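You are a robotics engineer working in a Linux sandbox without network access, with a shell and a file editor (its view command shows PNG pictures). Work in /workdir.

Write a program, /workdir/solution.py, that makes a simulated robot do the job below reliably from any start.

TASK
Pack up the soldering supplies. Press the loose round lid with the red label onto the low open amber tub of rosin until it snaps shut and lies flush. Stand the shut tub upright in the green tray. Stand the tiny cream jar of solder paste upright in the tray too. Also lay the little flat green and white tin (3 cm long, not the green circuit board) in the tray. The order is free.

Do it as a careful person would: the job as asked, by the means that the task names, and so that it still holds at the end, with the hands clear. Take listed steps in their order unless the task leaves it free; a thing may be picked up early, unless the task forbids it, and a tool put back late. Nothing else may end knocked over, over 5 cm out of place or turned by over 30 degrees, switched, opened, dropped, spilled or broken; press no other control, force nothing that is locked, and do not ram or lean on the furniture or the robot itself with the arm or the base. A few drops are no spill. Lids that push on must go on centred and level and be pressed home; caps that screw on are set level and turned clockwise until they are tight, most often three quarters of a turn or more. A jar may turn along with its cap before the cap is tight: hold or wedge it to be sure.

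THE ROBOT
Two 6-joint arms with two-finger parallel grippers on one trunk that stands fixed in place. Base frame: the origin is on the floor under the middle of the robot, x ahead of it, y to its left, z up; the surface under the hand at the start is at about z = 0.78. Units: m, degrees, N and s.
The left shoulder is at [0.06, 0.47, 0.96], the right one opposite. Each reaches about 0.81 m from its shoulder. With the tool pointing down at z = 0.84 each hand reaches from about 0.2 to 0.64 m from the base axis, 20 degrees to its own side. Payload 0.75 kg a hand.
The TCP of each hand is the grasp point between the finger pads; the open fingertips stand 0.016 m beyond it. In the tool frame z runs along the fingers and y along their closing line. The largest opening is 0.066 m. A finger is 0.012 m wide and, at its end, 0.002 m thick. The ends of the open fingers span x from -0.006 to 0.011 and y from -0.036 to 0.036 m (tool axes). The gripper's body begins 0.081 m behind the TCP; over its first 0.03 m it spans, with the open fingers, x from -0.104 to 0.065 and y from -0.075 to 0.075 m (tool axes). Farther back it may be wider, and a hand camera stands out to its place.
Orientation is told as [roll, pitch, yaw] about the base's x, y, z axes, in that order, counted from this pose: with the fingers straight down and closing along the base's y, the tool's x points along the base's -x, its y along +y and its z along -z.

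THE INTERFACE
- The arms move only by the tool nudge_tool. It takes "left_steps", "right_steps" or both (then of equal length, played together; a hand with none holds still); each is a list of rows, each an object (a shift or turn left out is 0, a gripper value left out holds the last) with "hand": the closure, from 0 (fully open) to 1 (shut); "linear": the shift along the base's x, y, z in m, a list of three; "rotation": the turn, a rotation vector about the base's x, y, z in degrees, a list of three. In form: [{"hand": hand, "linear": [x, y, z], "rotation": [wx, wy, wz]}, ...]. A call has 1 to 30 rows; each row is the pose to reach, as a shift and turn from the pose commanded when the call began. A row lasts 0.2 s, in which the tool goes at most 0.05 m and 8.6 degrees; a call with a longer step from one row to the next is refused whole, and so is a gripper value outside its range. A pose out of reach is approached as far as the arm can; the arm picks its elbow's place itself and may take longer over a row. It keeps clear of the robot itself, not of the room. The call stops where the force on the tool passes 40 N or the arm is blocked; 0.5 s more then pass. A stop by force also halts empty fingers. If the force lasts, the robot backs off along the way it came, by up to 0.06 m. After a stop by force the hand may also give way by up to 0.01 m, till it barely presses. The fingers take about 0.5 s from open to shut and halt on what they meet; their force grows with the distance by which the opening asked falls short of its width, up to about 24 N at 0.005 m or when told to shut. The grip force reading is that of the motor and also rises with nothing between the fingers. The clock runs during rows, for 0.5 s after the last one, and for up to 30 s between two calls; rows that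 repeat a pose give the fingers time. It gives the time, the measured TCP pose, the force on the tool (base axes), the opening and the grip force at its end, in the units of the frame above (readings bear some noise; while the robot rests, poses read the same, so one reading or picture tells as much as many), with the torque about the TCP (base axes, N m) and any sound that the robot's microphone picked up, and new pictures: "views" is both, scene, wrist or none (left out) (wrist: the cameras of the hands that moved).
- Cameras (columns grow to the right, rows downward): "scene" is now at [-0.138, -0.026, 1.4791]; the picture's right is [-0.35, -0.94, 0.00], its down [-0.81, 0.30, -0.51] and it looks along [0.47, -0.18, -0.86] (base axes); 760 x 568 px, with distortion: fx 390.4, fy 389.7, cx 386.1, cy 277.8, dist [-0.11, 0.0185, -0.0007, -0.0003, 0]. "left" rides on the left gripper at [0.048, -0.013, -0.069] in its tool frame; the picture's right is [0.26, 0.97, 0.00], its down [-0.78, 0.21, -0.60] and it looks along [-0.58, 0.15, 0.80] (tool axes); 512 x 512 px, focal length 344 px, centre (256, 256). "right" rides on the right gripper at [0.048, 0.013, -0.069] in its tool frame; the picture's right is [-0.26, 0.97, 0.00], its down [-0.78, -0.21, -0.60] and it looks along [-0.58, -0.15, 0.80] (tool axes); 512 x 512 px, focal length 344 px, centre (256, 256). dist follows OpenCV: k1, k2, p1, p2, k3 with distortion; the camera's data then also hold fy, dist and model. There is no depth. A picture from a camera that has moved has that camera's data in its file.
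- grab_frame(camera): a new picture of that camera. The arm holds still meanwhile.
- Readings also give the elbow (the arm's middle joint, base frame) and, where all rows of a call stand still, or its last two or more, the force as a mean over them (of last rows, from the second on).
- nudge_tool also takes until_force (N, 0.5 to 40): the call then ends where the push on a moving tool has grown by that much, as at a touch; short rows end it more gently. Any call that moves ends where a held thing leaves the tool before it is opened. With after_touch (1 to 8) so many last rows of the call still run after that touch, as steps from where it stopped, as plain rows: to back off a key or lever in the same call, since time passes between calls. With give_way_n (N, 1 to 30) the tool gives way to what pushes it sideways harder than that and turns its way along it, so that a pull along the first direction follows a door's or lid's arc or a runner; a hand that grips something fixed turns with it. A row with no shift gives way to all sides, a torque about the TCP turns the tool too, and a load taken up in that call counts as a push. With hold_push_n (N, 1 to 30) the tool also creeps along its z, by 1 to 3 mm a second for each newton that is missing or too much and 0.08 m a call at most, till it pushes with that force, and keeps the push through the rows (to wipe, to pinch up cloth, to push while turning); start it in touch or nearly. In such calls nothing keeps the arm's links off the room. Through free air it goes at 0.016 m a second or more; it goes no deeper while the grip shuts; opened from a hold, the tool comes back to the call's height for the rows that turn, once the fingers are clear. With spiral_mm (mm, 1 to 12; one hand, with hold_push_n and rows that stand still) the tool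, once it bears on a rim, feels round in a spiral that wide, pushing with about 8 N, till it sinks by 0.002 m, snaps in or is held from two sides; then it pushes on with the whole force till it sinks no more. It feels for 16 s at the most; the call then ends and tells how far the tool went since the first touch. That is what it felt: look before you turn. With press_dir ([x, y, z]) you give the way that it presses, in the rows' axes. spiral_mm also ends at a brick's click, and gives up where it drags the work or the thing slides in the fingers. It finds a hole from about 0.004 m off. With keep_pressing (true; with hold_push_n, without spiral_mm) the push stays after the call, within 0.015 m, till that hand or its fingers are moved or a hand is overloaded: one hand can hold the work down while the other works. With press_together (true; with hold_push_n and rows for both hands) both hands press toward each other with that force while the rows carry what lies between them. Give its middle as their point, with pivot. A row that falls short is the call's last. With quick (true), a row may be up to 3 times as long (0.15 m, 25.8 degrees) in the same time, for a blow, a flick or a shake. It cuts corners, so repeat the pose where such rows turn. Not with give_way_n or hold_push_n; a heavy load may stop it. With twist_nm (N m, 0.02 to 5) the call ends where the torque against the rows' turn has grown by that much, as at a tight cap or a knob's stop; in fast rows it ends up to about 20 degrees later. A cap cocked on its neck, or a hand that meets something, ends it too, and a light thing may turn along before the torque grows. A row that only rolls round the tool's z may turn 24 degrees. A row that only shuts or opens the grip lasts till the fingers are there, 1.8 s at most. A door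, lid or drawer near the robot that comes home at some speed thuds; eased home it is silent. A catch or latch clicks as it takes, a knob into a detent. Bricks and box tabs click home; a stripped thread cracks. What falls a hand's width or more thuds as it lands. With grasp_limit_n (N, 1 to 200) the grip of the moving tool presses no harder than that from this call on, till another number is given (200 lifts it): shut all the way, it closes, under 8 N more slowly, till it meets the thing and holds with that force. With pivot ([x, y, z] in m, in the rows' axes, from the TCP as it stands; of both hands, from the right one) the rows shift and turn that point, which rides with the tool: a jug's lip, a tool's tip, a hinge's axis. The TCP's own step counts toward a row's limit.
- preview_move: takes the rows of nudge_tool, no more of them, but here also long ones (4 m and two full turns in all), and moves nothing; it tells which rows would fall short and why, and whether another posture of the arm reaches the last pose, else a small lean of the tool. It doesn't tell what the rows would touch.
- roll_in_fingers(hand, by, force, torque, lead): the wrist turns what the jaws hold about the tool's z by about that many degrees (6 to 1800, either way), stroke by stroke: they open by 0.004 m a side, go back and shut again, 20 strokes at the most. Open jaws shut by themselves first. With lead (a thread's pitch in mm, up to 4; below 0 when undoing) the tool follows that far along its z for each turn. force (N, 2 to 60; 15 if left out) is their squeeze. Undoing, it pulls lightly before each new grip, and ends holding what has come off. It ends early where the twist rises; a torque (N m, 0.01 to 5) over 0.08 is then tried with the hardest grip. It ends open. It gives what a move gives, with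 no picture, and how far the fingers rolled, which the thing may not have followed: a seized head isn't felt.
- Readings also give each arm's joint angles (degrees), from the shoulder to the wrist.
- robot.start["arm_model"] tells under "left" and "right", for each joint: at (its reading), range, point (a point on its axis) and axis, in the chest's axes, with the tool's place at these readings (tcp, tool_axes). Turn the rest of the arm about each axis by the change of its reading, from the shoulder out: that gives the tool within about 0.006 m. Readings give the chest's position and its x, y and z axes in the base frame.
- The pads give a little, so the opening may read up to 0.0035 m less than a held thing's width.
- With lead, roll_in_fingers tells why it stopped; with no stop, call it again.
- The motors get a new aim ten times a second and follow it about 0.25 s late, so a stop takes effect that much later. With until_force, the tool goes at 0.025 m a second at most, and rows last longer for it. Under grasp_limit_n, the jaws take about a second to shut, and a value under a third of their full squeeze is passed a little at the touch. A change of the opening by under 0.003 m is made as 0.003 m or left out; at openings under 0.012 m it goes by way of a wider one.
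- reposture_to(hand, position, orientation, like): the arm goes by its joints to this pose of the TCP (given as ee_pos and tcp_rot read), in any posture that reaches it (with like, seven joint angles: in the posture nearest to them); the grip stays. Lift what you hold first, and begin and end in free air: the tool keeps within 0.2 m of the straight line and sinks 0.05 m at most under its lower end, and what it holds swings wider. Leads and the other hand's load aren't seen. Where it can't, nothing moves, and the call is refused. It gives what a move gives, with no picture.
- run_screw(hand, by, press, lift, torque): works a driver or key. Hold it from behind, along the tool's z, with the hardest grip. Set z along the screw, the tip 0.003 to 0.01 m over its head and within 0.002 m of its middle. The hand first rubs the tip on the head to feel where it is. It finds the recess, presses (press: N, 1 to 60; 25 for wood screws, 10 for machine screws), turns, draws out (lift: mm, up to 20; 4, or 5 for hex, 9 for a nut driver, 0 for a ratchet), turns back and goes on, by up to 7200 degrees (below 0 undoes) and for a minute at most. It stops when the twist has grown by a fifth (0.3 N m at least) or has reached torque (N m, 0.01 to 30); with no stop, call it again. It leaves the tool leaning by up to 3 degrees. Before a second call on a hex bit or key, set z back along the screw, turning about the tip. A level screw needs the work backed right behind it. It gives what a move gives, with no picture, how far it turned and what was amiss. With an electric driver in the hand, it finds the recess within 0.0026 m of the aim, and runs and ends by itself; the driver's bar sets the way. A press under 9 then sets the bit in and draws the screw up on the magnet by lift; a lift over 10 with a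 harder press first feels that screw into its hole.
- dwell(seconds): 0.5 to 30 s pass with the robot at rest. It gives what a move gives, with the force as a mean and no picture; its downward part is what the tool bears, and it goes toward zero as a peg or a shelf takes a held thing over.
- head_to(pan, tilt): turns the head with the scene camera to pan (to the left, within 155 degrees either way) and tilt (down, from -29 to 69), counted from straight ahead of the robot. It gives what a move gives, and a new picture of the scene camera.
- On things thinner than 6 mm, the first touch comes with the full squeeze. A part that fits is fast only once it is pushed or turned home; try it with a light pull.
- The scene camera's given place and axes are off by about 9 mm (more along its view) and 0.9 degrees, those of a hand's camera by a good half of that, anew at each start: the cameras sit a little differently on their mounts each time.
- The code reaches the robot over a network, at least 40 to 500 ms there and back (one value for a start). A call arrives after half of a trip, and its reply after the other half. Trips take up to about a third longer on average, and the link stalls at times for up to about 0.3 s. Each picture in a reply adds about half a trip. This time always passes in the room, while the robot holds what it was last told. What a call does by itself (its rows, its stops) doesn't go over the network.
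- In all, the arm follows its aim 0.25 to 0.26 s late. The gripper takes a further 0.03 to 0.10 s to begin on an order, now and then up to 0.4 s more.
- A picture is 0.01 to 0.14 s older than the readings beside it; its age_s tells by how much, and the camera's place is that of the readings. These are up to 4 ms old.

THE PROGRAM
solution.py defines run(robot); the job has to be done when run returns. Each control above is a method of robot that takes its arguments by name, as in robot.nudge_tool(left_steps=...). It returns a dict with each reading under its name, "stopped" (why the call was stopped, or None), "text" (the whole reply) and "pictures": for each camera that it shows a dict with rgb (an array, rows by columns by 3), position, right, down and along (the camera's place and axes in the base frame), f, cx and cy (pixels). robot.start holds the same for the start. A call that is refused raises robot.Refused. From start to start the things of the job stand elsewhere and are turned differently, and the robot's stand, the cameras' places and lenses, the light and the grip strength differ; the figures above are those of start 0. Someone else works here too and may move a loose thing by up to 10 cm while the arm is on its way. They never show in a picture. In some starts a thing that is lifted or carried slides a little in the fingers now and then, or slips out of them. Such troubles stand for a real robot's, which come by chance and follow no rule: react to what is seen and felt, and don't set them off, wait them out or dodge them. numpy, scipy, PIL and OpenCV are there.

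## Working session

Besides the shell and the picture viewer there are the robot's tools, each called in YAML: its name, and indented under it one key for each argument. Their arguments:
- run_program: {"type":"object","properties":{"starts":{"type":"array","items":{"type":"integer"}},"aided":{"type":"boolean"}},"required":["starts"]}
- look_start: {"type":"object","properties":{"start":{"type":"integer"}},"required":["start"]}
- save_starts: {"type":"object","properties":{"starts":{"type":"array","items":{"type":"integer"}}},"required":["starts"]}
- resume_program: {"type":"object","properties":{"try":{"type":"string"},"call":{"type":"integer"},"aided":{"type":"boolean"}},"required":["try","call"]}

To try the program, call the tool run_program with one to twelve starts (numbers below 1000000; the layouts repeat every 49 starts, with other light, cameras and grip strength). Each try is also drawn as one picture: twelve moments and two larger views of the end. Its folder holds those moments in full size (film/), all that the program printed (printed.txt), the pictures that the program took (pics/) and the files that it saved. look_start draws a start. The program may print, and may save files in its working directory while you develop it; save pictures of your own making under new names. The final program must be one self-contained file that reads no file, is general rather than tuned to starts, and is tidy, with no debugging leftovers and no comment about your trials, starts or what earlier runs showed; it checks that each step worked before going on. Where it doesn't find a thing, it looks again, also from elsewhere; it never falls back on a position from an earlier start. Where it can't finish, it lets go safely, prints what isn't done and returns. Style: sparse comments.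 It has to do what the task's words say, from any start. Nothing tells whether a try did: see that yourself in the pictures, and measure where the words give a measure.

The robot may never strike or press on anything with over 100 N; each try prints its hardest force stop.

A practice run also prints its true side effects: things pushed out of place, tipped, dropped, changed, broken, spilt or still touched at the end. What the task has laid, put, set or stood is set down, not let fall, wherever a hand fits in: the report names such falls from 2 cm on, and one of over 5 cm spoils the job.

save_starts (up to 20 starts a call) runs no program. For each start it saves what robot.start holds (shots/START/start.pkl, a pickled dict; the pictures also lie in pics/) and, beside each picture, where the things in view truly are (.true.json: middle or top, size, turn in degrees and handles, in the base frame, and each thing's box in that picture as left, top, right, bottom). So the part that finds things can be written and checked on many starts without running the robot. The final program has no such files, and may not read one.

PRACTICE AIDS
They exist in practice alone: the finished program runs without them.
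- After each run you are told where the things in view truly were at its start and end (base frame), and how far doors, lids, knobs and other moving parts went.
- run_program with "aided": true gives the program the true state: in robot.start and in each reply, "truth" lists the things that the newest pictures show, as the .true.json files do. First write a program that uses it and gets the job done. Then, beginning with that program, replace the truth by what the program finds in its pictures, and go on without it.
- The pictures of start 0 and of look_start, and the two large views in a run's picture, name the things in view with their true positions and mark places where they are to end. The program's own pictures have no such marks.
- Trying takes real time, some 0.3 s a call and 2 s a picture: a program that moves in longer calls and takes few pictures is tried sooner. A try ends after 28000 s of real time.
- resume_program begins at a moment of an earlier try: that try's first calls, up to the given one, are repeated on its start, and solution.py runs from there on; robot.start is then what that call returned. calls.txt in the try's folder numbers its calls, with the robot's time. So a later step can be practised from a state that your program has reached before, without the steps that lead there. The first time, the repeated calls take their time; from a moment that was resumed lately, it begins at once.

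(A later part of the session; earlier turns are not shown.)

```bash
cd /workdir; mkdir -p dev; cat > dev/mont.py <<'E'
import pickle,cv2,numpy as np,sys
ims=[]
for s in map(int,sys.argv[2:]):
    st=pickle.load(open(f'shots/{s}/start.pkl','rb'))
    im=st['pictures']['scene']['rgb'][:,:,::-1].copy()
    cv2.putText(im,str(s),(10,30),0,1,(0,255,255),2)
    ims.append(cv2.resize(im,(608,454),interpolation=cv2.INTER_AREA))
while len(ims)%3: ims.append(ims[0]*0)
cv2.imwrite(sys.argv[1],np.vstack([np.hstack(ims[i:i+3]) for i in range(0,len(ims),3)]))
E
python3 dev/mont.py dev/m.png 1 2 3 4 6 14 23 25 29; python3 -c "
import pickle
for s in [1,2,3,23,25,29]:
    st=pickle.load(open(f'shots/{s}/start.pkl','rb'))
    print(s,{k:st[k] for k in st if k not in ('pictures','text','arm_model')}); print({a:b for a,b in st['pictures']['scene'].items() if a!='rgb'}); print(st['pictures']['left']['f'],st['arm_model']['left']['point'][1])
"
```

```text
1 {'stopped': None, 'clock': 0.0, 'left_ee_pos': [0.3484, 0.0616, 0.9615], 'left_tcp_rot': [0.6, 0.4, -0.1], 'left_ft_force': [-0.5, 0.6, -0.7], 'left_torque': [-0.04, -0.01, 0.04], 'left_finger_gap': 0.066, 'left_gripper_force': 0.1, 'left_joint angles': [54.8, 30.5, 0.0, 64.6, 0.0, 85.6, 54.6], 'left_elbow': [0.1782, 0.3038, 1.188], 'right_ee_pos': [0.3301, -0.2571, 1.0622], 'right_tcp_rot': [-0.4, 0.5, 0.0], 'right_ft_force': [0.4, -0.3, 0.4], 'right_torque': [-0.01, -0.03, 0.0], 'right_finger_gap': 0.066, 'right_gripper_force': 0.0, 'right_joint angles': [38.3, -2.5, 0.0, 92.6, 0.0, 90.6, 38.2], 'right_elbow': [0.096, -0.441, 1.2619], 'chest position': [0.0001, 0.0001, 0.9602], 'chest axes': [[1.0, -0.0002, 0.0], [0.0002, 1.0, 0.0], [0.0, 0.0, 1.0]], 'head pan, tilt': [-3.3, 47.9]}
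{'position': array([-0.1197, -0.0051,  1.4956]), 'right': array([-0.0584, -0.9983,  0.    ]), 'down': array([-0.7405,  0.0434, -0.6707]), 'along': array([ 0.6695, -0.0392, -0.7418]), 'f': 379.1, 'cx': 386.1, 'cy': 277.8, 'fy': 378.4, 'dist': array([-0.11  ,  0.0185, -0.0007, -0.0003,  0.    ]), 'model': 'radial', 'age_s': 0.122}
343.9 [0.06, 0.47, 0.0]
2 {'stopped': None, 'clock': 0.0, 'left_ee_pos': [0.269, 0.1098, 1.064], 'left_tcp_rot': [0.6, 0.2, -0.1], 'left_ft_force': [0.3, 0.0, -0.4], 'left_torque': [0.0, 0.02, -0.04], 'left_finger_gap': 0.066, 'left_gripper_force': 0.0, 'left_joint angles': [59.9, 11.8, 0.0, 74.0, 0.0, 94.9, 59.8], 'left_elbow': [0.1199, 0.367, 1.242], 'right_ee_pos': [0.3141, -0.1645, 1.0854], 'right_tcp_rot': [-0.4, 0.5, 0.1], 'right_ft_force': [0.9, 0.3, 0.0], 'right_torque': [-0.01, -0.05, 0.01], 'right_finger_gap': 0.066, 'right_gripper_force': 0.2, 'right_joint angles': [50.2, 8.2, 0.0, 74.8, 0.1, 97.7, 50.1], 'right_elbow': [0.1251, -0.392, 1.2481], 'chest position': [0.0, -0.0, 0.96], 'chest axes': [[1.0, -0.0002, 0.0], [0.0002, 1.0, 0.0], [0.0, 0.0, 1.0]], 'head pan, tilt': [-15.0, 66.1]}
{'position': array([-0.1447, -0.0167,  1.4712]), 'right': array([-0.2597, -0.9657,  0.    ]), 'down': array([-0.8827,  0.2374, -0.4055]), 'along': array([ 0.3915, -0.1053, -0.9141]), 'f': 364.4, 'cx': 386.1, 'cy': 277.8, 'fy': 363.7, 'dist': array([-0.11  ,  0.0185, -0.0007, -0.0003,  0.    ]), 'model': 'radial', 'age_s': 0.078}
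343.9 [0.06, 0.47, 0.0]
3 {'stopped': None, 'clock': 0.0, 'left_ee_pos': [0.2783, 0.0834, 1.0577], 'left_tcp_rot': [0.7, 0.3, 0.0], 'left_ft_force': [-0.2, 0.1, -0.6], 'left_torque': [-0.07, 0.01, -0.02], 'left_finger_gap': 0.066, 'left_gripper_force': 0.0, 'left_joint angles': [60.6, 17.7, 0.0, 66.6, 0.0, 96.4, 60.5], 'left_elbow': [0.1331, 0.341, 1.2282], 'right_ee_pos': [0.3601, -0.2115, 0.9898], 'right_tcp_rot': [-0.5, 0.5, 0.1], 'right_ft_force': [-0.2, -0.7, -0.9], 'right_torque': [-0.02, -0.02, 0.02], 'right_finger_gap': 0.066, 'right_gripper_force': 0.0, 'right_joint angles': [40.7, 8.7, 0.0, 92.4, 0.0, 79.6, 40.6], 'right_elbow': [0.1389, -0.4018, 1.2481], 'chest position': [-0.0001, 0.0, 0.9599], 'chest axes': [[1.0, -0.0002, 0.0], [0.0002, 1.0, 0.0], [0.0, 0.0, 1.0]], 'head pan, tilt': [19.0, 54.8]}
{'position': array([-0.1316,  0.026 ,  1.4855]), 'right': array([ 0.3251, -0.9457,  0.    ]), 'down': array([-0.7724, -0.2655, -0.5769]), 'along': array([ 0.5456,  0.1876, -0.8168]), 'f': 369.7, 'cx': 386.1, 'cy': 277.8, 'fy': 369.0, 'dist': array([-0.11  ,  0.0185, -0.0007, -0.0003,  0.    ]), 'model': 'radial', 'age_s': 0.035}
343.9 [0.06, 0.47, 0.0]
23 {'stopped': None, 'clock': 0.0, 'left_ee_pos': [0.3472, 0.695, 1.0617], 'left_tcp_rot': [-1.3, 1.6, 0.0], 'left_ft_force': [0.2, 0.1, 1.2], 'left_torque': [-0.03, 0.05, 0.03], 'left_finger_gap': 0.0661, 'left_gripper_force': 0.1, 'left_joint angles': [-38.1, 2.4, 0.0, 86.8, 0.0, 92.9, -38.2], 'left_elbow': [0.1169, 0.5139, 1.257], 'right_ee_pos': [0.2981, -0.1912, 1.0857], 'right_tcp_rot': [-0.5, 0.3, 0.1], 'right_ft_force': [1.4, 0.2, 0.4], 'right_torque': [-0.02, 0.07, -0.02], 'right_finger_gap': 0.0661, 'right_gripper_force': 0.1, 'right_joint angles': [49.5, 2.0, 0.0, 82.7, 0.0, 95.9, 49.4], 'right_elbow': [0.1052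, -0.4171, 1.2581], 'chest position': [-0.0002, 0.0001, 0.9599], 'chest axes': [[1.0, -0.0002, 0.0], [0.0002, 1.0, 0.0], [0.0, 0.0, 1.0]], 'head pan, tilt': [-10.0, 49.6]}
{'position': array([-0.1226, -0.0148,  1.493 ]), 'right': array([-0.1731, -0.9849,  0.    ]), 'down': array([-0.7498,  0.1318, -0.6484]), 'along': array([ 0.6387, -0.1123, -0.7613]), 'f': 355.6, 'cx': 386.1, 'cy': 277.8, 'fy': 355.0, 'dist': array([-0.11  ,  0.0185, -0.0007, -0.0003,  0.    ]), 'model': 'radial', 'age_s': 0.042}
343.9 [0.06, 0.47, 0.0]
25 {'stopped': None, 'clock': 0.0, 'left_ee_pos': [0.3247, 0.7202, 1.0531], 'left_tcp_rot': [-1.3, 1.7, 0.0], 'left_ft_force': [0.4, 0.4, 1.3], 'left_torque': [0.04, -0.06, 0.0], 'left_finger_gap': 0.066, 'left_gripper_force': 0.1, 'left_joint angles': [-43.3, 2.3, 0.0, 88.6, -0.2, 91.2, -43.3], 'left_elbow': [0.1121, 0.5191, 1.2571], 'right_ee_pos': [0.3309, -0.1252, 1.0505], 'right_tcp_rot': [-0.5, 0.4, 0.1], 'right_ft_force': [0.2, 0.9, 0.0], 'right_torque': [-0.01, 0.07, 0.03], 'right_finger_gap': 0.066, 'right_gripper_force': 0.1, 'right_joint angles': [51.8, 16.3, 0.0, 70.1, 0.1, 94.2, 51.6], 'right_elbow': [0.1469, -0.3589, 1.231], 'chest position': [0.0001, 0.0001, 0.9601], 'chest axes': [[1.0, -0.0002, 0.0], [0.0002, 1.0, 0.0], [0.0, 0.0, 1.0]], 'head pan, tilt': [9.4, 56.7]}
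{'position': array([-0.1307,  0.0127,  1.4828]), 'right': array([ 0.1628, -0.9867,  0.    ]), 'down': array([-0.825 , -0.1361, -0.5484]), 'along': array([ 0.5411,  0.0893, -0.8362]), 'f': 349.5, 'cx': 386.1, 'cy': 277.8, 'fy': 348.9, 'dist': array([-0.11  ,  0.0185, -0.0007, -0.0003,  0.    ]), 'model': 'radial', 'age_s': 0.018}
343.9 [0.06, 0.47, 0.0]
29 {'stopped': None, 'clock': 0.0, 'left_ee_pos': [0.3618, 0.6679, 0.9501], 'left_tcp_rot': [-1.2, 1.7, 0.0], 'left_ft_force': [0.4, -1.4, 0.6], 'left_torque': [0.04, 0.0, -0.02], 'left_finger_gap': 0.066, 'left_gripper_force': 0.0, 'left_joint angles': [-33.3, 5.2, 0.0, 105.0, 0.0, 71.9, -33.3], 'left_elbow': [0.133, 0.518, 1.2531], 'right_ee_pos': [0.4712, -0.3448, 0.9983], 'right_tcp_rot': [-0.3, 0.5, 0.1], 'right_ft_force': [-0.3, 0.1, 0.4], 'right_torque': [-0.01, 0.01, -0.02], 'right_finger_gap': 0.066, 'right_gripper_force': 0.1, 'right_joint angles': [17.0, 14.8, 0.0, 82.1, -0.1, 83.7, 16.8], 'right_elbow': [0.1879, -0.431, 1.2351], 'chest position': [0.0, 0.0001, 0.9599], 'chest axes': [[1.0, -0.0002, 0.0], [0.0002, 1.0, 0.0], [0.0, 0.0, 1.0]], 'head pan, tilt': [4.1, 57.0]}
{'position': array([-0.1303,  0.0055,  1.4824]), 'right': array([ 0.071 , -0.9975,  0.    ]), 'down': array([-0.8369, -0.0596, -0.544 ]), 'along': array([ 0.5427,  0.0386, -0.8391]), 'f': 361.3, 'cx': 386.1, 'cy': 277.8, 'fy': 360.7, 'dist': array([-0.11  ,  0.0185, -0.0007, -0.0003,  0.    ]), 'model': 'radial', 'age_s': 0.052}
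343.9 [0.06, 0.47, 0.0]
```

View /workdir/dev/m.png

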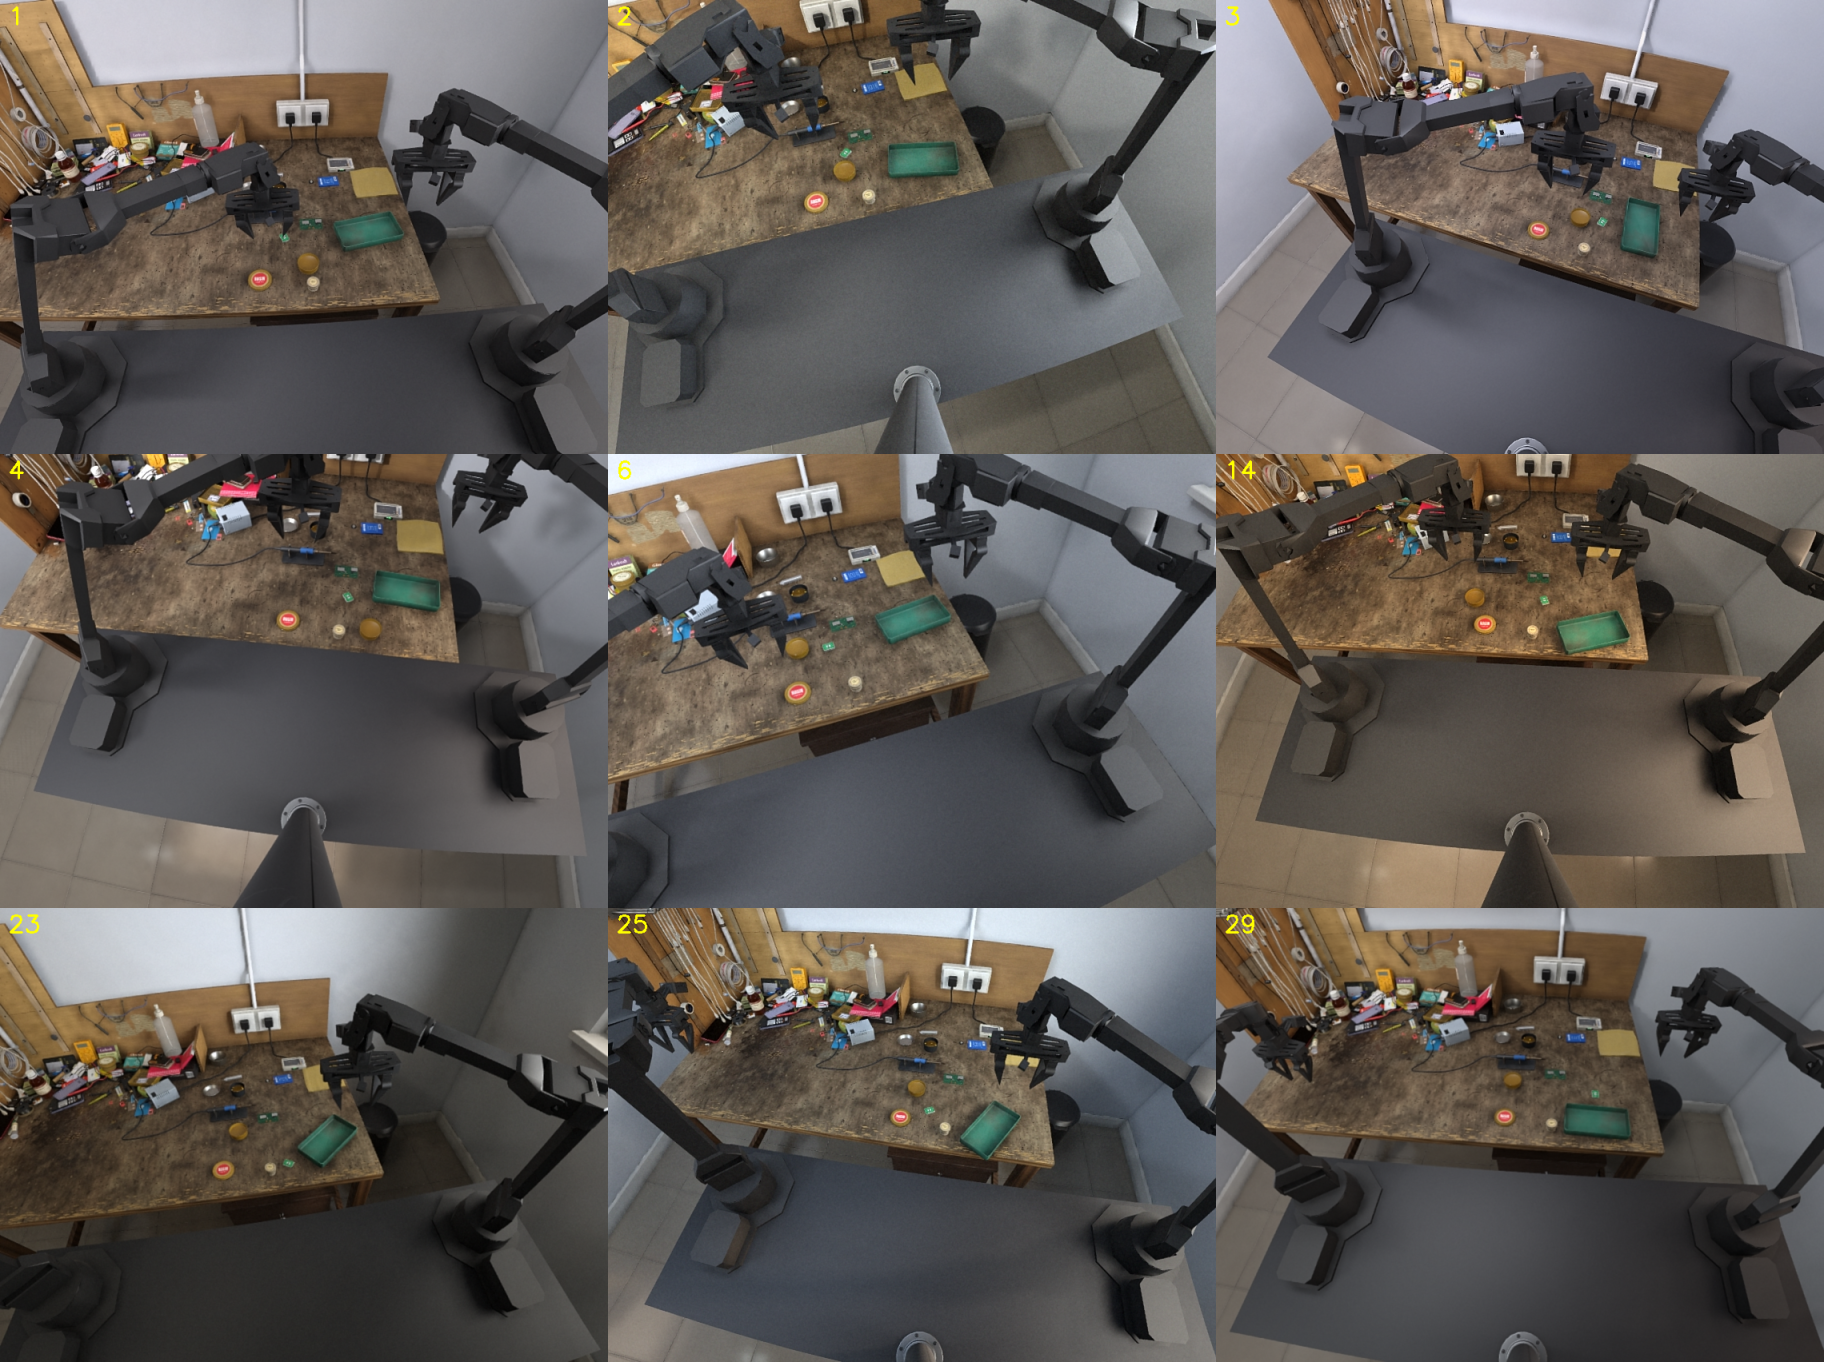

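```bash
cd /workdir; cat > solution.py <<'E'
import numpy as np, pickle, time, os, sys
from scipy.spatial.transform import Rotation as Rot

def run(robot):
    print(os.getcwd(), os.listdir('.'), os.path.exists('/workdir/dev'), os.cpu_count())
    print([a for a in dir(robot) if not a.startswith('_')])
    log=[]
    st=robot.start
    T={}
    for t in st['truth'] if isinstance(st['truth'],list) else []:
        n=t['name']
        if n=='lid' and t['size'][0]<0.05: n='jarlid'
        T[n]=t
    print(st['truth'])
    cmd=np.array(st['left_ee_pos'])
    def go(p,rot=(0,0,0),hand=None,views='wrist',**kw):
        nonlocal cmd
        d=np.array(p)-cmd
        n=int(max(1,np.ceil(np.linalg.norm(d)/0.025),np.ceil(np.linalg.norm(rot)/6)))
        rows=[dict(linear=list(d*(i+1)/n),rotation=list(np.array(rot)*(i+1)/n)) for i in range(n)]
        if hand is not None:
            for r in rows: r['hand']=hand
        t=time.time()
        r=robot.nudge_tool(left_steps=rows,views=views,**kw)
        cmd=np.array(p,float)
        print('cmd',cmd.round(4),'got',r['left_ee_pos'],r['left_tcp_rot'],'F',r['left_ft_force'],r['left_finger_gap'],r['stopped'],r['clock'],round(time.time()-t,2))
        log.append(r)
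        return r
    L=np.array(T['lid']['centre'])
    r=go([L[0],L[1],0.95])
    print(r['text'])
    for z in (0.90,0.86,0.84,0.825):
        go([L[0],L[1],z])
    go([L[0],L[1],0.86])
    for dx,dy in [(0.001,0),(0.002,0),(0.004,0),(0.008,0),(0.016,0),(0.014,0),(0.012,0),(0.008,0),(0,0),(0,0.002),(0,0.004),(0,0.008),(0,0.016),(0,0.014),(0,0.012),(0,0.008),(0,0)]:
        go([L[0]+dx,L[1]+dy,0.86],views='none')
    U=np.array(T['rosin tub']['centre'])
    go([U[0],U[1],0.86],views='both')
    go([U[0],U[1],0.86],hand=0.5)
    go([U[0],U[1],0.86],hand=1)
    go([U[0],U[1],0.86],hand=0)
    U=np.array(T['solder wick tin']['centre'])
    go([U[0],U[1],0.86])
    U=np.array(T['solder paste jar']['centre'])
    go([U[0],U[1],0.86])
    pickle.dump(log,open('log.pkl','wb'))
E
```

```text
(no output)
```

run_program:
  starts: [0]
  aided: true

```text
start 0: the program ran to its end; ended at 27 s after 29 calls; force stops 0; side effects: none; picture: runs/003_start0/film.png
truly, at the start (base frame, m): rosin tub middle [0.368, 0.081, 0.791], turned 105.0 degrees; solder wick tin middle [0.335, -0.003, 0.783], turned -154.0 degrees; finished tray top [0.395, -0.15, 0.784], turned -56.0 degrees; solder paste jar middle [0.25, 0.01, 0.795], turned -90.0 degrees; lid middle [0.25, 0.01, 0.807], turned -90.0 degrees; lid middle [0.28, 0.15, 0.784], turned -90.0 degrees; tray for finished repairs middle [0.395, -0.15, 0.793], turned -56.0 degrees; soldering iron middle [0.515, 0.126, 0.811], turned 0.0 degrees; speaker board middle [0.475, 0.0, 0.781], turned -90.0 degrees; iron rest middle [0.515, 0.135, 0.8], turned -90.0 degrees; brass wool middle [0.625, 0.1, 0.794]; brass wool pot middle [0.625, 0.1, 0.795], turned -90.0 degrees
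truly, at the end (base frame, m): rosin tub middle [0.368, 0.081, 0.791], turned 105.0 degrees; solder wick tin middle [0.335, -0.003, 0.783], turned -154.0 degrees; finished tray top [0.395, -0.15, 0.784], turned -56.0 degrees; solder paste jar middle [0.25, 0.01, 0.795], turned -90.0 degrees; lid middle [0.25, 0.01, 0.807], turned -90.0 degrees; lid middle [0.28, 0.15, 0.784], turned -90.0 degrees; tray for finished repairs middle [0.395, -0.15, 0.793], turned -56.0 degrees; speaker board middle [0.475, 0.0, 0.781], turned -90.0 degrees; soldering iron middle [0.515, 0.126, 0.811], turned 0.0 degrees; iron rest middle [0.515, 0.135, 0.8], turned -90.0 degrees; brass wool middle [0.625, 0.1, 0.794]; brass wool pot middle [0.625, 0.1, 0.795], turned -90.0 degrees; new speaker middle [0.675, -0.015, 0.782], turned -90.0 degrees; spare battery middle [0.672, -0.075, 0.782], turned 94.0 degrees; screw dish middle [0.645, 0.2, 0.787], turned -90.0 degrees
truly, parts that move: station heat knob turns from -120 (shut) to 120 (open) degrees: -120 at the start, -120 to -120 on the way, -120 at the end
 0.1571, 0.8521] [1.6, 1.2, -0.1] F [-1.6, 1.3, -9.1] 0.066 None 7.3 0.68
cmd [0.282 0.15  0.86 ] got [0.2769, 0.1573, 0.8525] [1.6, 1.2, -0.1] F [-1.0, 1.7, -9.0] 0.066 None 8.1 0.67
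cmd [0.284 0.15  0.86 ] got [0.2792, 0.1573, 0.8536] [1.5, 1.1, -0.1] F [-2.7, 1.8, -8.1] 0.066 None 8.8 0.7
cmd [0.288 0.15  0.86 ] got [0.283, 0.1562, 0.8561] [1.1, 0.8, -0.1] F [-4.4, 4.7, -6.0] 0.066 None 9.6 0.7
cmd [0.296 0.15  0.86 ] got [0.2918, 0.1552, 0.861] [0.5, 0.4, -0.1] F [-7.0, 7.7, -2.2] 0.066 None 10.3 0.69
cmd [0.294 0.15  0.86 ] got [0.292, 0.155, 0.8612] [0.5, 0.4, -0.1] F [-2.3, 6.4, -1.7] 0.066 None 11.1 0.65
cmd [0.292 0.15  0.86 ] got [0.2901, 0.1537, 0.8613] [0.5, 0.4, -0.2] F [2.4, -2.7, 0.6] 0.066 None 11.9 1.22
cmd [0.288 0.15  0.86 ] got [0.2874, 0.1534, 0.86] [0.7, 0.5, -0.2] F [6.7, -7.9, -0.3] 0.066 None 12.7 0.66
cmd [0.28 0.15 0.86] got [0.2778, 0.1534, 0.8559] [1.2, 0.9, -0.3] F [8.4, -11.5, -3.0] 0.066 None 13.4 0.67
cmd [0.28  0.152 0.86 ] got [0.2761, 0.1556, 0.8541] [1.5, 1.0, -0.3] F [8.8, -14.5, -5.0] 0.066 None 14.2 0.68
cmd [0.28  0.154 0.86 ] got [0.2755, 0.1577, 0.8539] [1.4, 1.0, -0.2] F [7.5, -13.9, -3.9] 0.066 None 14.9 0.67
cmd [0.28  0.158 0.86 ] got [0.2765, 0.1614, 0.8545] [1.4, 1.0, -0.1] F [8.7, -14.3, -3.9] 0.066 None 15.7 0.66
cmd [0.28  0.166 0.86 ] got [0.2758, 0.1688, 0.8558] [1.3, 1.0, 0.0] F [8.8, -14.2, -4.3] 0.066 None 16.5 0.65
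cmd [0.28  0.164 0.86 ] got [0.2758, 0.169, 0.8558] [1.3, 1.0, 0.0] F [3.6, -6.5, -6.2] 0.066 None 17.2 1.22
cmd [0.28  0.162 0.86 ] got [0.2758, 0.1689, 0.856] [1.3, 1.0, 0.0] F [-1.3, 2.2, -5.0] 0.066 None 18.0 0.74
cmd [0.28  0.158 0.86 ] got [0.2768, 0.1643, 0.8584] [0.8, 0.6, -0.2] F [-2.9, 6.7, -4.5] 0.066 None 18.8 0.64
cmd [0.28 0.15 0.86] got [0.2772, 0.1549, 0.8651] [0.0, 0.1, -0.3] F [-7.3, 11.9, -0.2] 0.066 None 19.5 0.65
cmd [0.368 0.081 0.86 ] got [0.3634, 0.0856, 0.8658] [0.1, 0.2, -0.1] F [-12.3, 15.1, 0.4] 0.066 None 21.1 2.86
cmd [0.368 0.081 0.86 ] got [0.3642, 0.0852, 0.8654] [0.2, 0.3, -0.1] F [-11.4, 14.1, -0.2] 0.0331 None 22.1 1.73
cmd [0.368 0.081 0.86 ] got [0.3643, 0.085, 0.8654] [0.2, 0.3, -0.1] F [-5.9, 8.4, 2.2] 0.0 None 23.2 1.67
cmd [0.368 0.081 0.86 ] got [0.3645, 0.0848, 0.8653] [0.1, 0.2, -0.1] F [-3.5, 4.1, 3.1] 0.066 None 24.4 2.05
cmd [ 0.335 -0.003  0.86 ] got [0.3338, 0.0032, 0.8635] [0.0, 0.1, -0.2] F [-11.9, 22.1, -0.9] 0.066 None 25.9 2.07
cmd [0.25 0.01 0.86] got [0.2502, 0.0152, 0.8466] [1.9, 0.7, -0.2] F [9.3, -21.8, -3.8] 0.066 None 27.3 2.4
```

```bash
cd /workdir; ls runs/003_start0 runs/003_start0/pics; cut -c1-330 runs/003_start0/printed.txt | head -40; head -5 runs/003_start0/calls.txt
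cat > dev/tile.py <<'E'
import cv2,numpy as np,sys
# usage: tile.py out ncol size files...
out,nc,sz=sys.argv[1],int(sys.argv[2]),int(sys.argv[3])
ims=[]
for f in sys.argv[4:]:
    im=cv2.imread(f); h,w=im.shape[:2]; s=sz/max(h,w)
    im=cv2.resize(im,None,fx=s,fy=s,interpolation=cv2.INTER_AREA if s<1 else cv2.INTER_CUBIC)
    c=np.zeros((sz,sz,3),np.uint8); c[:im.shape[0],:im.shape[1]]=im[:sz,:sz]
    cv2.putText(c,f.split('/')[-1][:-4],(4,sz-6),0,0.5,(0,255,255),1); ims.append(c)
while len(ims)%nc: ims.append(ims[0]*0)
cv2.imwrite(out,np.vstack([np.hstack(ims[i:i+nc]) for i in range(0,len(ims),nc)]))
E
python3 dev/tile.py dev/m.png 4 480 runs/003_start0/pics/*left.png
```

```text
runs/003_start0:
calls.txt
film
film.png
log.pkl
pics
printed.txt
solution.py

runs/003_start0/pics:
000_left.json
000_left.png
000_right.json
000_right.png
000_scene.json
000_scene.png
001_left.json
001_left.png
002_left.json
002_left.png
003_left.json
003_left.png
004_left.json
004_left.png
005_left.json
005_left.png
007_left.json
007_left.png
027_left.json
027_left.png
027_scene.json
027_scene.png
028_left.json
028_left.png
029_left.json
029_left.png
030_left.json
030_left.png
031_left.json
031_left.png
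032_left.json
032_left.png
/workdir/runs/003_start0 ['.link', 'solution.py', 'printed.txt', 'pics'] True 2
['Refused', 'start']
[{'name': 'rosin tub', 'centre': [0.368, 0.081, 0.791], 'size': [0.058, 0.055, 0.022], 'yaw': 105.0, 'tilt': 0, 'foot_top_z': [0.78, 0.802]}, {'name': 'solder wick tin', 'centre': [0.335, -0.003, 0.783], 'size': [0.029, 0.021, 0.006], 'yaw': -154.0, 'tilt': 0, 'foot_top_z': [0.78, 0.786]}, {'name': 'finished tray', 'top': [0.395
cmd [0.28 0.15 0.95] got [0.2784, 0.1501, 0.9438] [1.5, 1.1, -0.1] F [8.9, -15.9, -0.3] 0.066 None 1.8 2.59
clock: 1.8
left_ee_pos: [0.2784, 0.1501, 0.9438]
left_tcp_rot: [1.5, 1.1, -0.1]
left_ft_force: [8.9, -15.9, -0.3]
left_torque: [0.21, 0.18, 0.06]
left_finger_gap: 0.066
left_gripper_force: 0.1
left_joint angles: [55.6, 10.2, 0.0, 99.6, 0.1, 72.1, 55.5]
left_elbow: [0.123, 0.378, 1.2451]
right_ee_pos: [0.3071, -0.1769, 1.0791]
right_tcp_rot: [-0.5, 0.3, 0.1]
right_ft_force: [-2.0, -3.0, -1.3]
right_torque: [0.09, 0.04, 0.03]
right_finger_gap: 0.066
right_gripper_force: 0.0
right_joint angles: [49.9, 5.2, 0.0, 79.9, 0.0, 95.5, 49.7]
right_elbow: [0.116, -0.4039, 1.253]
left joints allow a turn about the tool's z of: [230.0, -120.0]
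chest position: [-0.0001, -0.0, 0.96]
chest axes: [[1.0, 0.0, 0.0], [0.0, 1.0, 0.0], [0.0, 0.0, 1.0]]
head pan, tilt: [-20.7, 59.5]
cmd [0.28 0.15 0.9 ] got [0.2796, 0.1496, 0.9091] [-0.3, -0.2, -0.1] F [0.5, -2.6, 6.4] 0.066 None 2.9 1.84
cmd [0.28 0.15 0.86] got [0.2789, 0.1519, 0.8692] [-0.3, -0.2, -0.1] F [1.1, -1.9, 6.4] 0.066 None 3.9 2.1
cmd [0.28 0.15 0.84] got [0.2796, 0.1511, 0.8489] [-0.3, -0.2, -0.1] F [1.1, -2.5, 5.8] 0.066 None 4.7 1.58
cmd [0.28  0.15  0.825] got [0.2793, 0.1513, 0.8337] [-0.3, -0.2, -0.1] F [1.3, -3.3, 6.5] 0.066 None 5.5 1.46
cmd [0.28 0.15 0.86] got [0.275, 0.1577, 0.851] [1.7, 1.2, -0.1] F [-0.1, 0.0, -9.4] 0.066 None 6.5 1.57
cmd [0.281 0.15  0.86 ] got [0.2762, 0.1571, 0.8521] [1.6, 1.2, -0.1] F [-1.6, 1.3, -9.1] 0.066 None 7.3 0.68
cmd [0.282 0.15  0.86 ] got [0.2769, 0.1573, 0.8525] [1.6, 1.2, -0.1] F [-1.0, 1.7, -9.0] 0.066 None 8.1 0.67
cmd [0.284 0.15  0.86 ] got [0.2792, 0.1573, 0.8536] [1.5, 1.1, -0.1] F [-2.7, 1.8, -8.1] 0.066 None 8.8 0.7
cmd [0.288 0.15  0.86 ] got [0.283, 0.1562, 0.8561] [1.1, 0.8, -0.1] F [-4.4, 4.7, -6.0] 0.066 None 9.6 0.7
cmd [0.296 0.15  0.86 ] got [0.2918, 0.1552, 0.861] [0.5, 0.4, -0.1] F [-7.0, 7.7, -2.2] 0.066 None 10.3 0.69
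cmd [0.294 0.15  0.86 ] got [0.292, 0.155, 0.8612] [0.5, 0.4, -0.1] F [-2.3, 6.4, -1.7] 0.066 None 11.1 0.65
cmd [0.292 0.15  0.86 ] got [0.2901, 0.1537, 0.8613] [0.5, 0.4, -0.2] F [2.4, -2.7, 0.6] 0.066 None 11.9 1.22
cmd [0.288 0.15  0.86 ] got [0.2874, 0.1534, 0.86] [0.7, 0.5, -0.2] F [6.7, -7.9, -0.3] 0.066 None 12.7 0.66
cmd [0.28 0.15 0.86] got [0.2778, 0.1534, 0.8559] [1.2, 0.9, -0.3] F [8.4, -11.5, -3.0] 0.066 None 13.4 0.67
cmd [0.28  0.152 0.86 ] got [0.2761, 0.1556, 0.8541] [1.5, 1.0, -0.3] F [8.8, -14.5, -5.0] 0.066 None 14.2 0.68
1 1.8 s nudge_tool
2 2.9 s nudge_tool
3 3.9 s nudge_tool
4 4.7 s nudge_tool
5 5.5 s nudge_tool
```

View /workdir/dev/m.png

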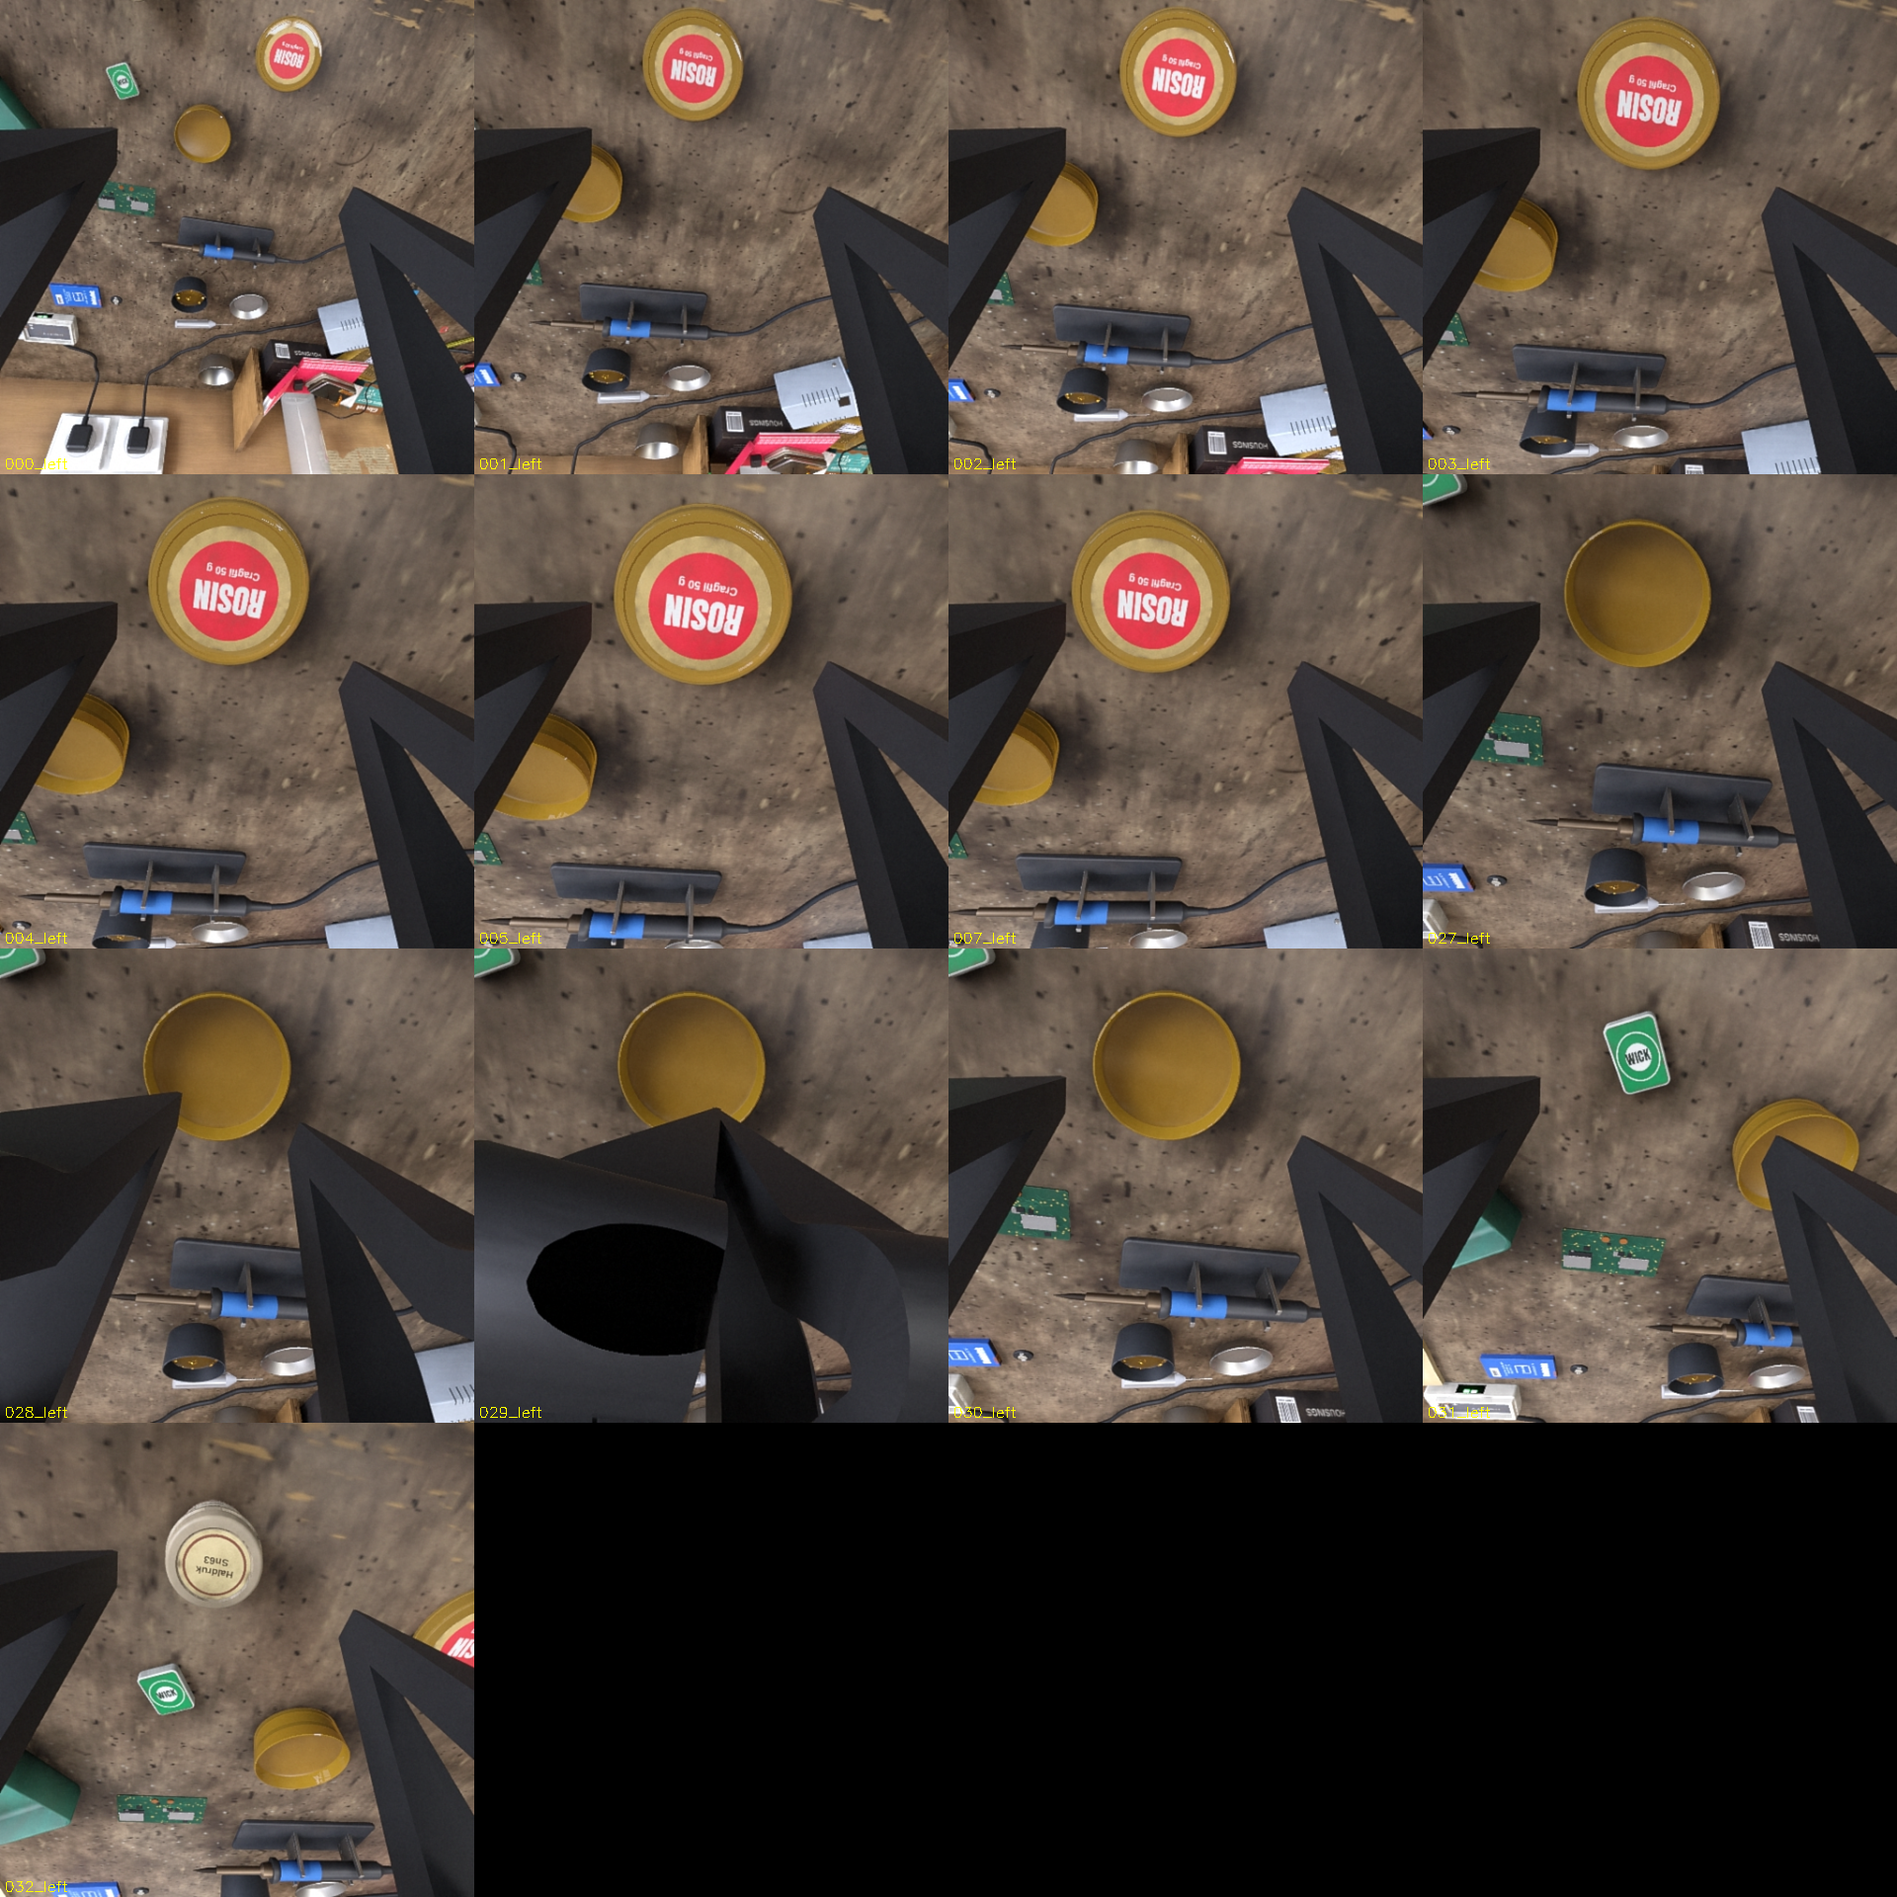

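```bash
cd /workdir; cat > dev/kin.py <<'E'
import numpy as np
from scipy.spatial.transform import Rotation as Rot
DOWN=np.diag([-1.0,1.0,-1.0])
J6=[0,1,3,4,5,6]
def rv(v): return Rot.from_rotvec(v).as_matrix()
def lg(R): return Rot.from_matrix(R).as_rotvec()
def rpy(a): return Rot.from_euler('xyz',a,degrees=True).as_matrix()@DOWN
class Kin:
    def __init__(s,start,side):
        m=start['arm_model'][side]
        s.q0=np.radians(np.array(m['at'])[J6])
        s.ax=np.array(m['axis'])[J6]; s.ax/=np.linalg.norm(s.ax,axis=1)[:,None]
        c=np.array([0,0,0.96])
        s.pt=np.array(m['point'])[J6]+c
        s.p0=np.array(m['tcp'])+c
        s.R0=Rot.from_matrix(np.array(m['tool_axes']).T).as_matrix()
        s.lim=np.radians(np.array(m['range'])[J6])
    def fk(s,q,jac=False):
        R=np.eye(3); t=np.zeros(3); A=[];P=[]
        for a,p,d in zip(s.ax,s.pt,q-s.q0):
            A.append(R@a);P.append(R@p+t)
            r=rv(a*d); t=R@(p-r@p)+t; R=R@r
        p=R@s.p0+t; Rt=R@s.R0
        if not jac: return p,Rt
        A=np.array(A);P=np.array(P)
        return p,Rt,np.vstack([np.cross(A,p-P).T,A.T])
    def ik(s,p,R,q):
        q=np.array(q,float)
        for i in range(60):
            pp,RR,J=s.fk(q,True)
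            e=np.r_[p-pp,lg(R@RR.T)]
            if np.abs(e).max()<1e-7: break
            d=np.linalg.solve(J.T@J+1e-6*np.eye(6),J.T@e)
            q+=d*min(1,0.3/np.abs(d).max())
        return q,np.abs(e).max()
E
cat > solution.py <<'E'
import numpy as np, pickle, time, os, sys
sys.path.insert(0,'/workdir/dev')
from kin import *

def run(robot):
    st=robot.start
    log=[]
    cmd={s:(np.array(st[s+'_ee_pos']),rpy(st[s+'_tcp_rot'])) for s in ('left','right')}
    def go(side,p,R,hand=None,pic=True,step=0.025,**kw):
        p0,R0=cmd[side]
        d=np.array(p)-p0; rot=np.degrees(lg(R@R0.T))
        n=int(min(30,max(1,np.ceil(np.linalg.norm(d)/step),np.ceil(np.linalg.norm(rot)/6))))
        rows=[dict(linear=list(d*(i+1)/n),rotation=list(rot*(i+1)/n)) for i in range(n)]
        r=robot.nudge_tool(**{side+'_steps':rows},**kw)
        cmd[side]=(np.array(p,float),R)
        e=dict(side=side,cmd=cmd[side],r=r)
        if pic: e['g']=robot.grab_frame(camera=side)
        if r['stopped']: print(r['text'])
        log.append(e)
    def pose(side,p,yaw,tilt):
        sh=np.array([0.06,0.47 if side=='left' else -0.47])
        a=np.arctan2(p[1]-sh[1],p[0]-sh[0])
        return rv([0,0,a+np.radians(yaw)])@rv([0,-np.radians(tilt),0])@DOWN
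    rng=np.random.default_rng(0)
    go('right',[0.35,-0.45,1.05],DOWN,pic=False)
    for side,sg in (('left',1),('right',-1)):
        for i in range(36):
            while True:
                p=np.array([rng.uniform(0.27,0.45),sg*rng.uniform(-0.03,0.2),rng.uniform(0.87,0.98)])
                tilt=rng.choice([0,0,10,25]); yaw=rng.uniform(-45,45) if i%2 else 0
                if np.hypot(p[0]-0.06,p[1]-sg*0.47)-0.2*np.sin(np.radians(tilt))*np.cos(np.radians(yaw))<0.55: break
            R=pose(side,p,yaw,tilt)
            go(side,p,R)
            if i%6==0:
                for k in range(2):
                    go(side,p+[0,0,0.04],R,pic=False)
                    go(side,p,R)
                    go(side,p+rng.normal(size=3)*[0.03,0.03,0],R,pic=False)
                    go(side,p,R)
        go(side,[0.35,sg*0.45,1.05],DOWN,pic=False)
    pickle.dump((st,log),open('log.pkl','wb'))
    print(log[-2]['g']['text'])
E
```

```text
(no output)
```

run_program:
  starts: [0,2]
  aided: true

```text
start 0: the program ran to its end; ended at 255 s after 291 calls; force stops 0; side effects: none; picture: runs/004_start0/film.png
truly, at the start (base frame, m): rosin tub middle [0.368, 0.081, 0.791], turned 105.0 degrees; solder wick tin middle [0.335, -0.003, 0.783], turned -154.0 degrees; finished tray top [0.395, -0.15, 0.784], turned -56.0 degrees; solder paste jar middle [0.25, 0.01, 0.795], turned -90.0 degrees; lid middle [0.25, 0.01, 0.807], turned -90.0 degrees; lid middle [0.28, 0.15, 0.784], turned -90.0 degrees; tray for finished repairs middle [0.395, -0.15, 0.793], turned -56.0 degrees; soldering iron middle [0.515, 0.126, 0.811], turned 0.0 degrees; speaker board middle [0.475, 0.0, 0.781], turned -90.0 degrees; iron rest middle [0.515, 0.135, 0.8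], turned -90.0 degrees; brass wool middle [0.625, 0.1, 0.794]; brass wool pot middle [0.625, 0.1, 0.795], turned -90.0 degrees
truly, at the end (base frame, m): rosin tub middle [0.368, 0.081, 0.791], turned 105.0 degrees; solder wick tin middle [0.335, -0.003, 0.783], turned -154.0 degrees; finished tray top [0.395, -0.15, 0.784], turned -56.0 degrees; solder paste jar middle [0.25, 0.01, 0.795], turned -90.0 degrees; iron cord middle [0.502, 0.398, 0.786]; station heat knob middle [0.599, 0.414, 0.807], turned to -120.0 degrees (shut -120.0, open 120.0); SIM adapter middle [0.582, 0.423, 0.781], turned 4.0 degrees; plastic card middle [0.616, 0.456, 0.78], turned -178.0 degrees; soldering station middle [0.638, 0.394, 0.805], turned -148.0 degrees; sticker film middle [0.628, 0.504, 0.781], turned -166.0 degrees; tray for finished repairs middle [0.395, -0.15, 0.793], turned -56.0 degrees; lid middle [0.28, 0.15, 0.784], turned -90.0 degrees; SIM adapter middle [0.646, 0.546, 0.78], turned -147.0 degrees; connector strip middle [0.67, 0.511, 0.781], turned -165.0 degrees; soldering iron middle [0.515, 0.126, 0.811], turned 0.0 degrees; lid middle [0.701, 0.444, 0.805], turned -90.0 degrees
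truly, parts that move: station heat knob turns from -120 (shut) to 120 (open) degrees: -120 at the start, -120 to -120 on the way, -120 at the end
taken

start 2: the program ran to its end; ended at 373 s after 291 calls; force stops 0; side effects: none; picture: runs/004_start2/film.png
truly, at the start (base frame, m): rosin tub middle [0.351, 0.06, 0.791], turned -109.0 degrees; solder wick tin middle [0.42, 0.05, 0.783], turned 135.0 degrees; finished tray top [0.333, -0.156, 0.784], turned -12.0 degrees; solder paste jar middle [0.25, 0.01, 0.795], turned -90.0 degrees; lid middle [0.25, 0.01, 0.807], turned -90.0 degrees; lid middle [0.28, 0.15, 0.784], turned -90.0 degrees; tray for finished repairs middle [0.333, -0.156, 0.793], turned -12.0 degrees; soldering iron middle [0.515, 0.126, 0.811], turned 0.0 degrees; speaker board middle [0.475, 0.0, 0.781], turned -90.0 degrees; iron rest middle [0.515, 0.135, 0.8], turned -90.0 degrees; brass wool middle [0.625, 0.1, 0.794]; brass wool pot middle [0.625, 0.1, 0.795], turned -90.0 degrees
truly, at the end (base frame, m): rosin tub middle [0.283, 0.082, 0.791], turned -109.0 degrees; solder wick tin middle [0.42, 0.05, 0.783], turned 135.0 degrees; finished tray top [0.333, -0.156, 0.784], turned -12.0 degrees; solder paste jar middle [0.25, 0.01, 0.795], turned -90.0 degrees; iron cord middle [0.502, 0.398, 0.786]; station heat knob middle [0.599, 0.414, 0.807], turned to -120.0 degrees (shut -120.0, open 120.0); SIM adapter middle [0.582, 0.423, 0.781], turned 4.0 degrees; plastic card middle [0.616, 0.456, 0.78], turned -178.0 degrees; tray for finished repairs middle [0.333, -0.156, 0.793], turned -12.0 degrees; soldering station middle [0.638, 0.394, 0.805], turned -148.0 degrees; sticker film middle [0.628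, 0.504, 0.781], turned -166.0 degrees; lid middle [0.28, 0.15, 0.784], turned -90.0 degrees; SIM adapter middle [0.646, 0.546, 0.78], turned -147.0 degrees; connector strip middle [0.67, 0.511, 0.781], turned -165.0 degrees; soldering iron middle [0.515, 0.126, 0.811], turned 0.0 degrees; lid middle [0.701, 0.444, 0.805], turned -90.0 degrees
truly, parts that move: station heat knob turns from -120 (shut) to 120 (open) degrees: -120 at the start, -120 to -120 on the way, -120 at the end
taken
```

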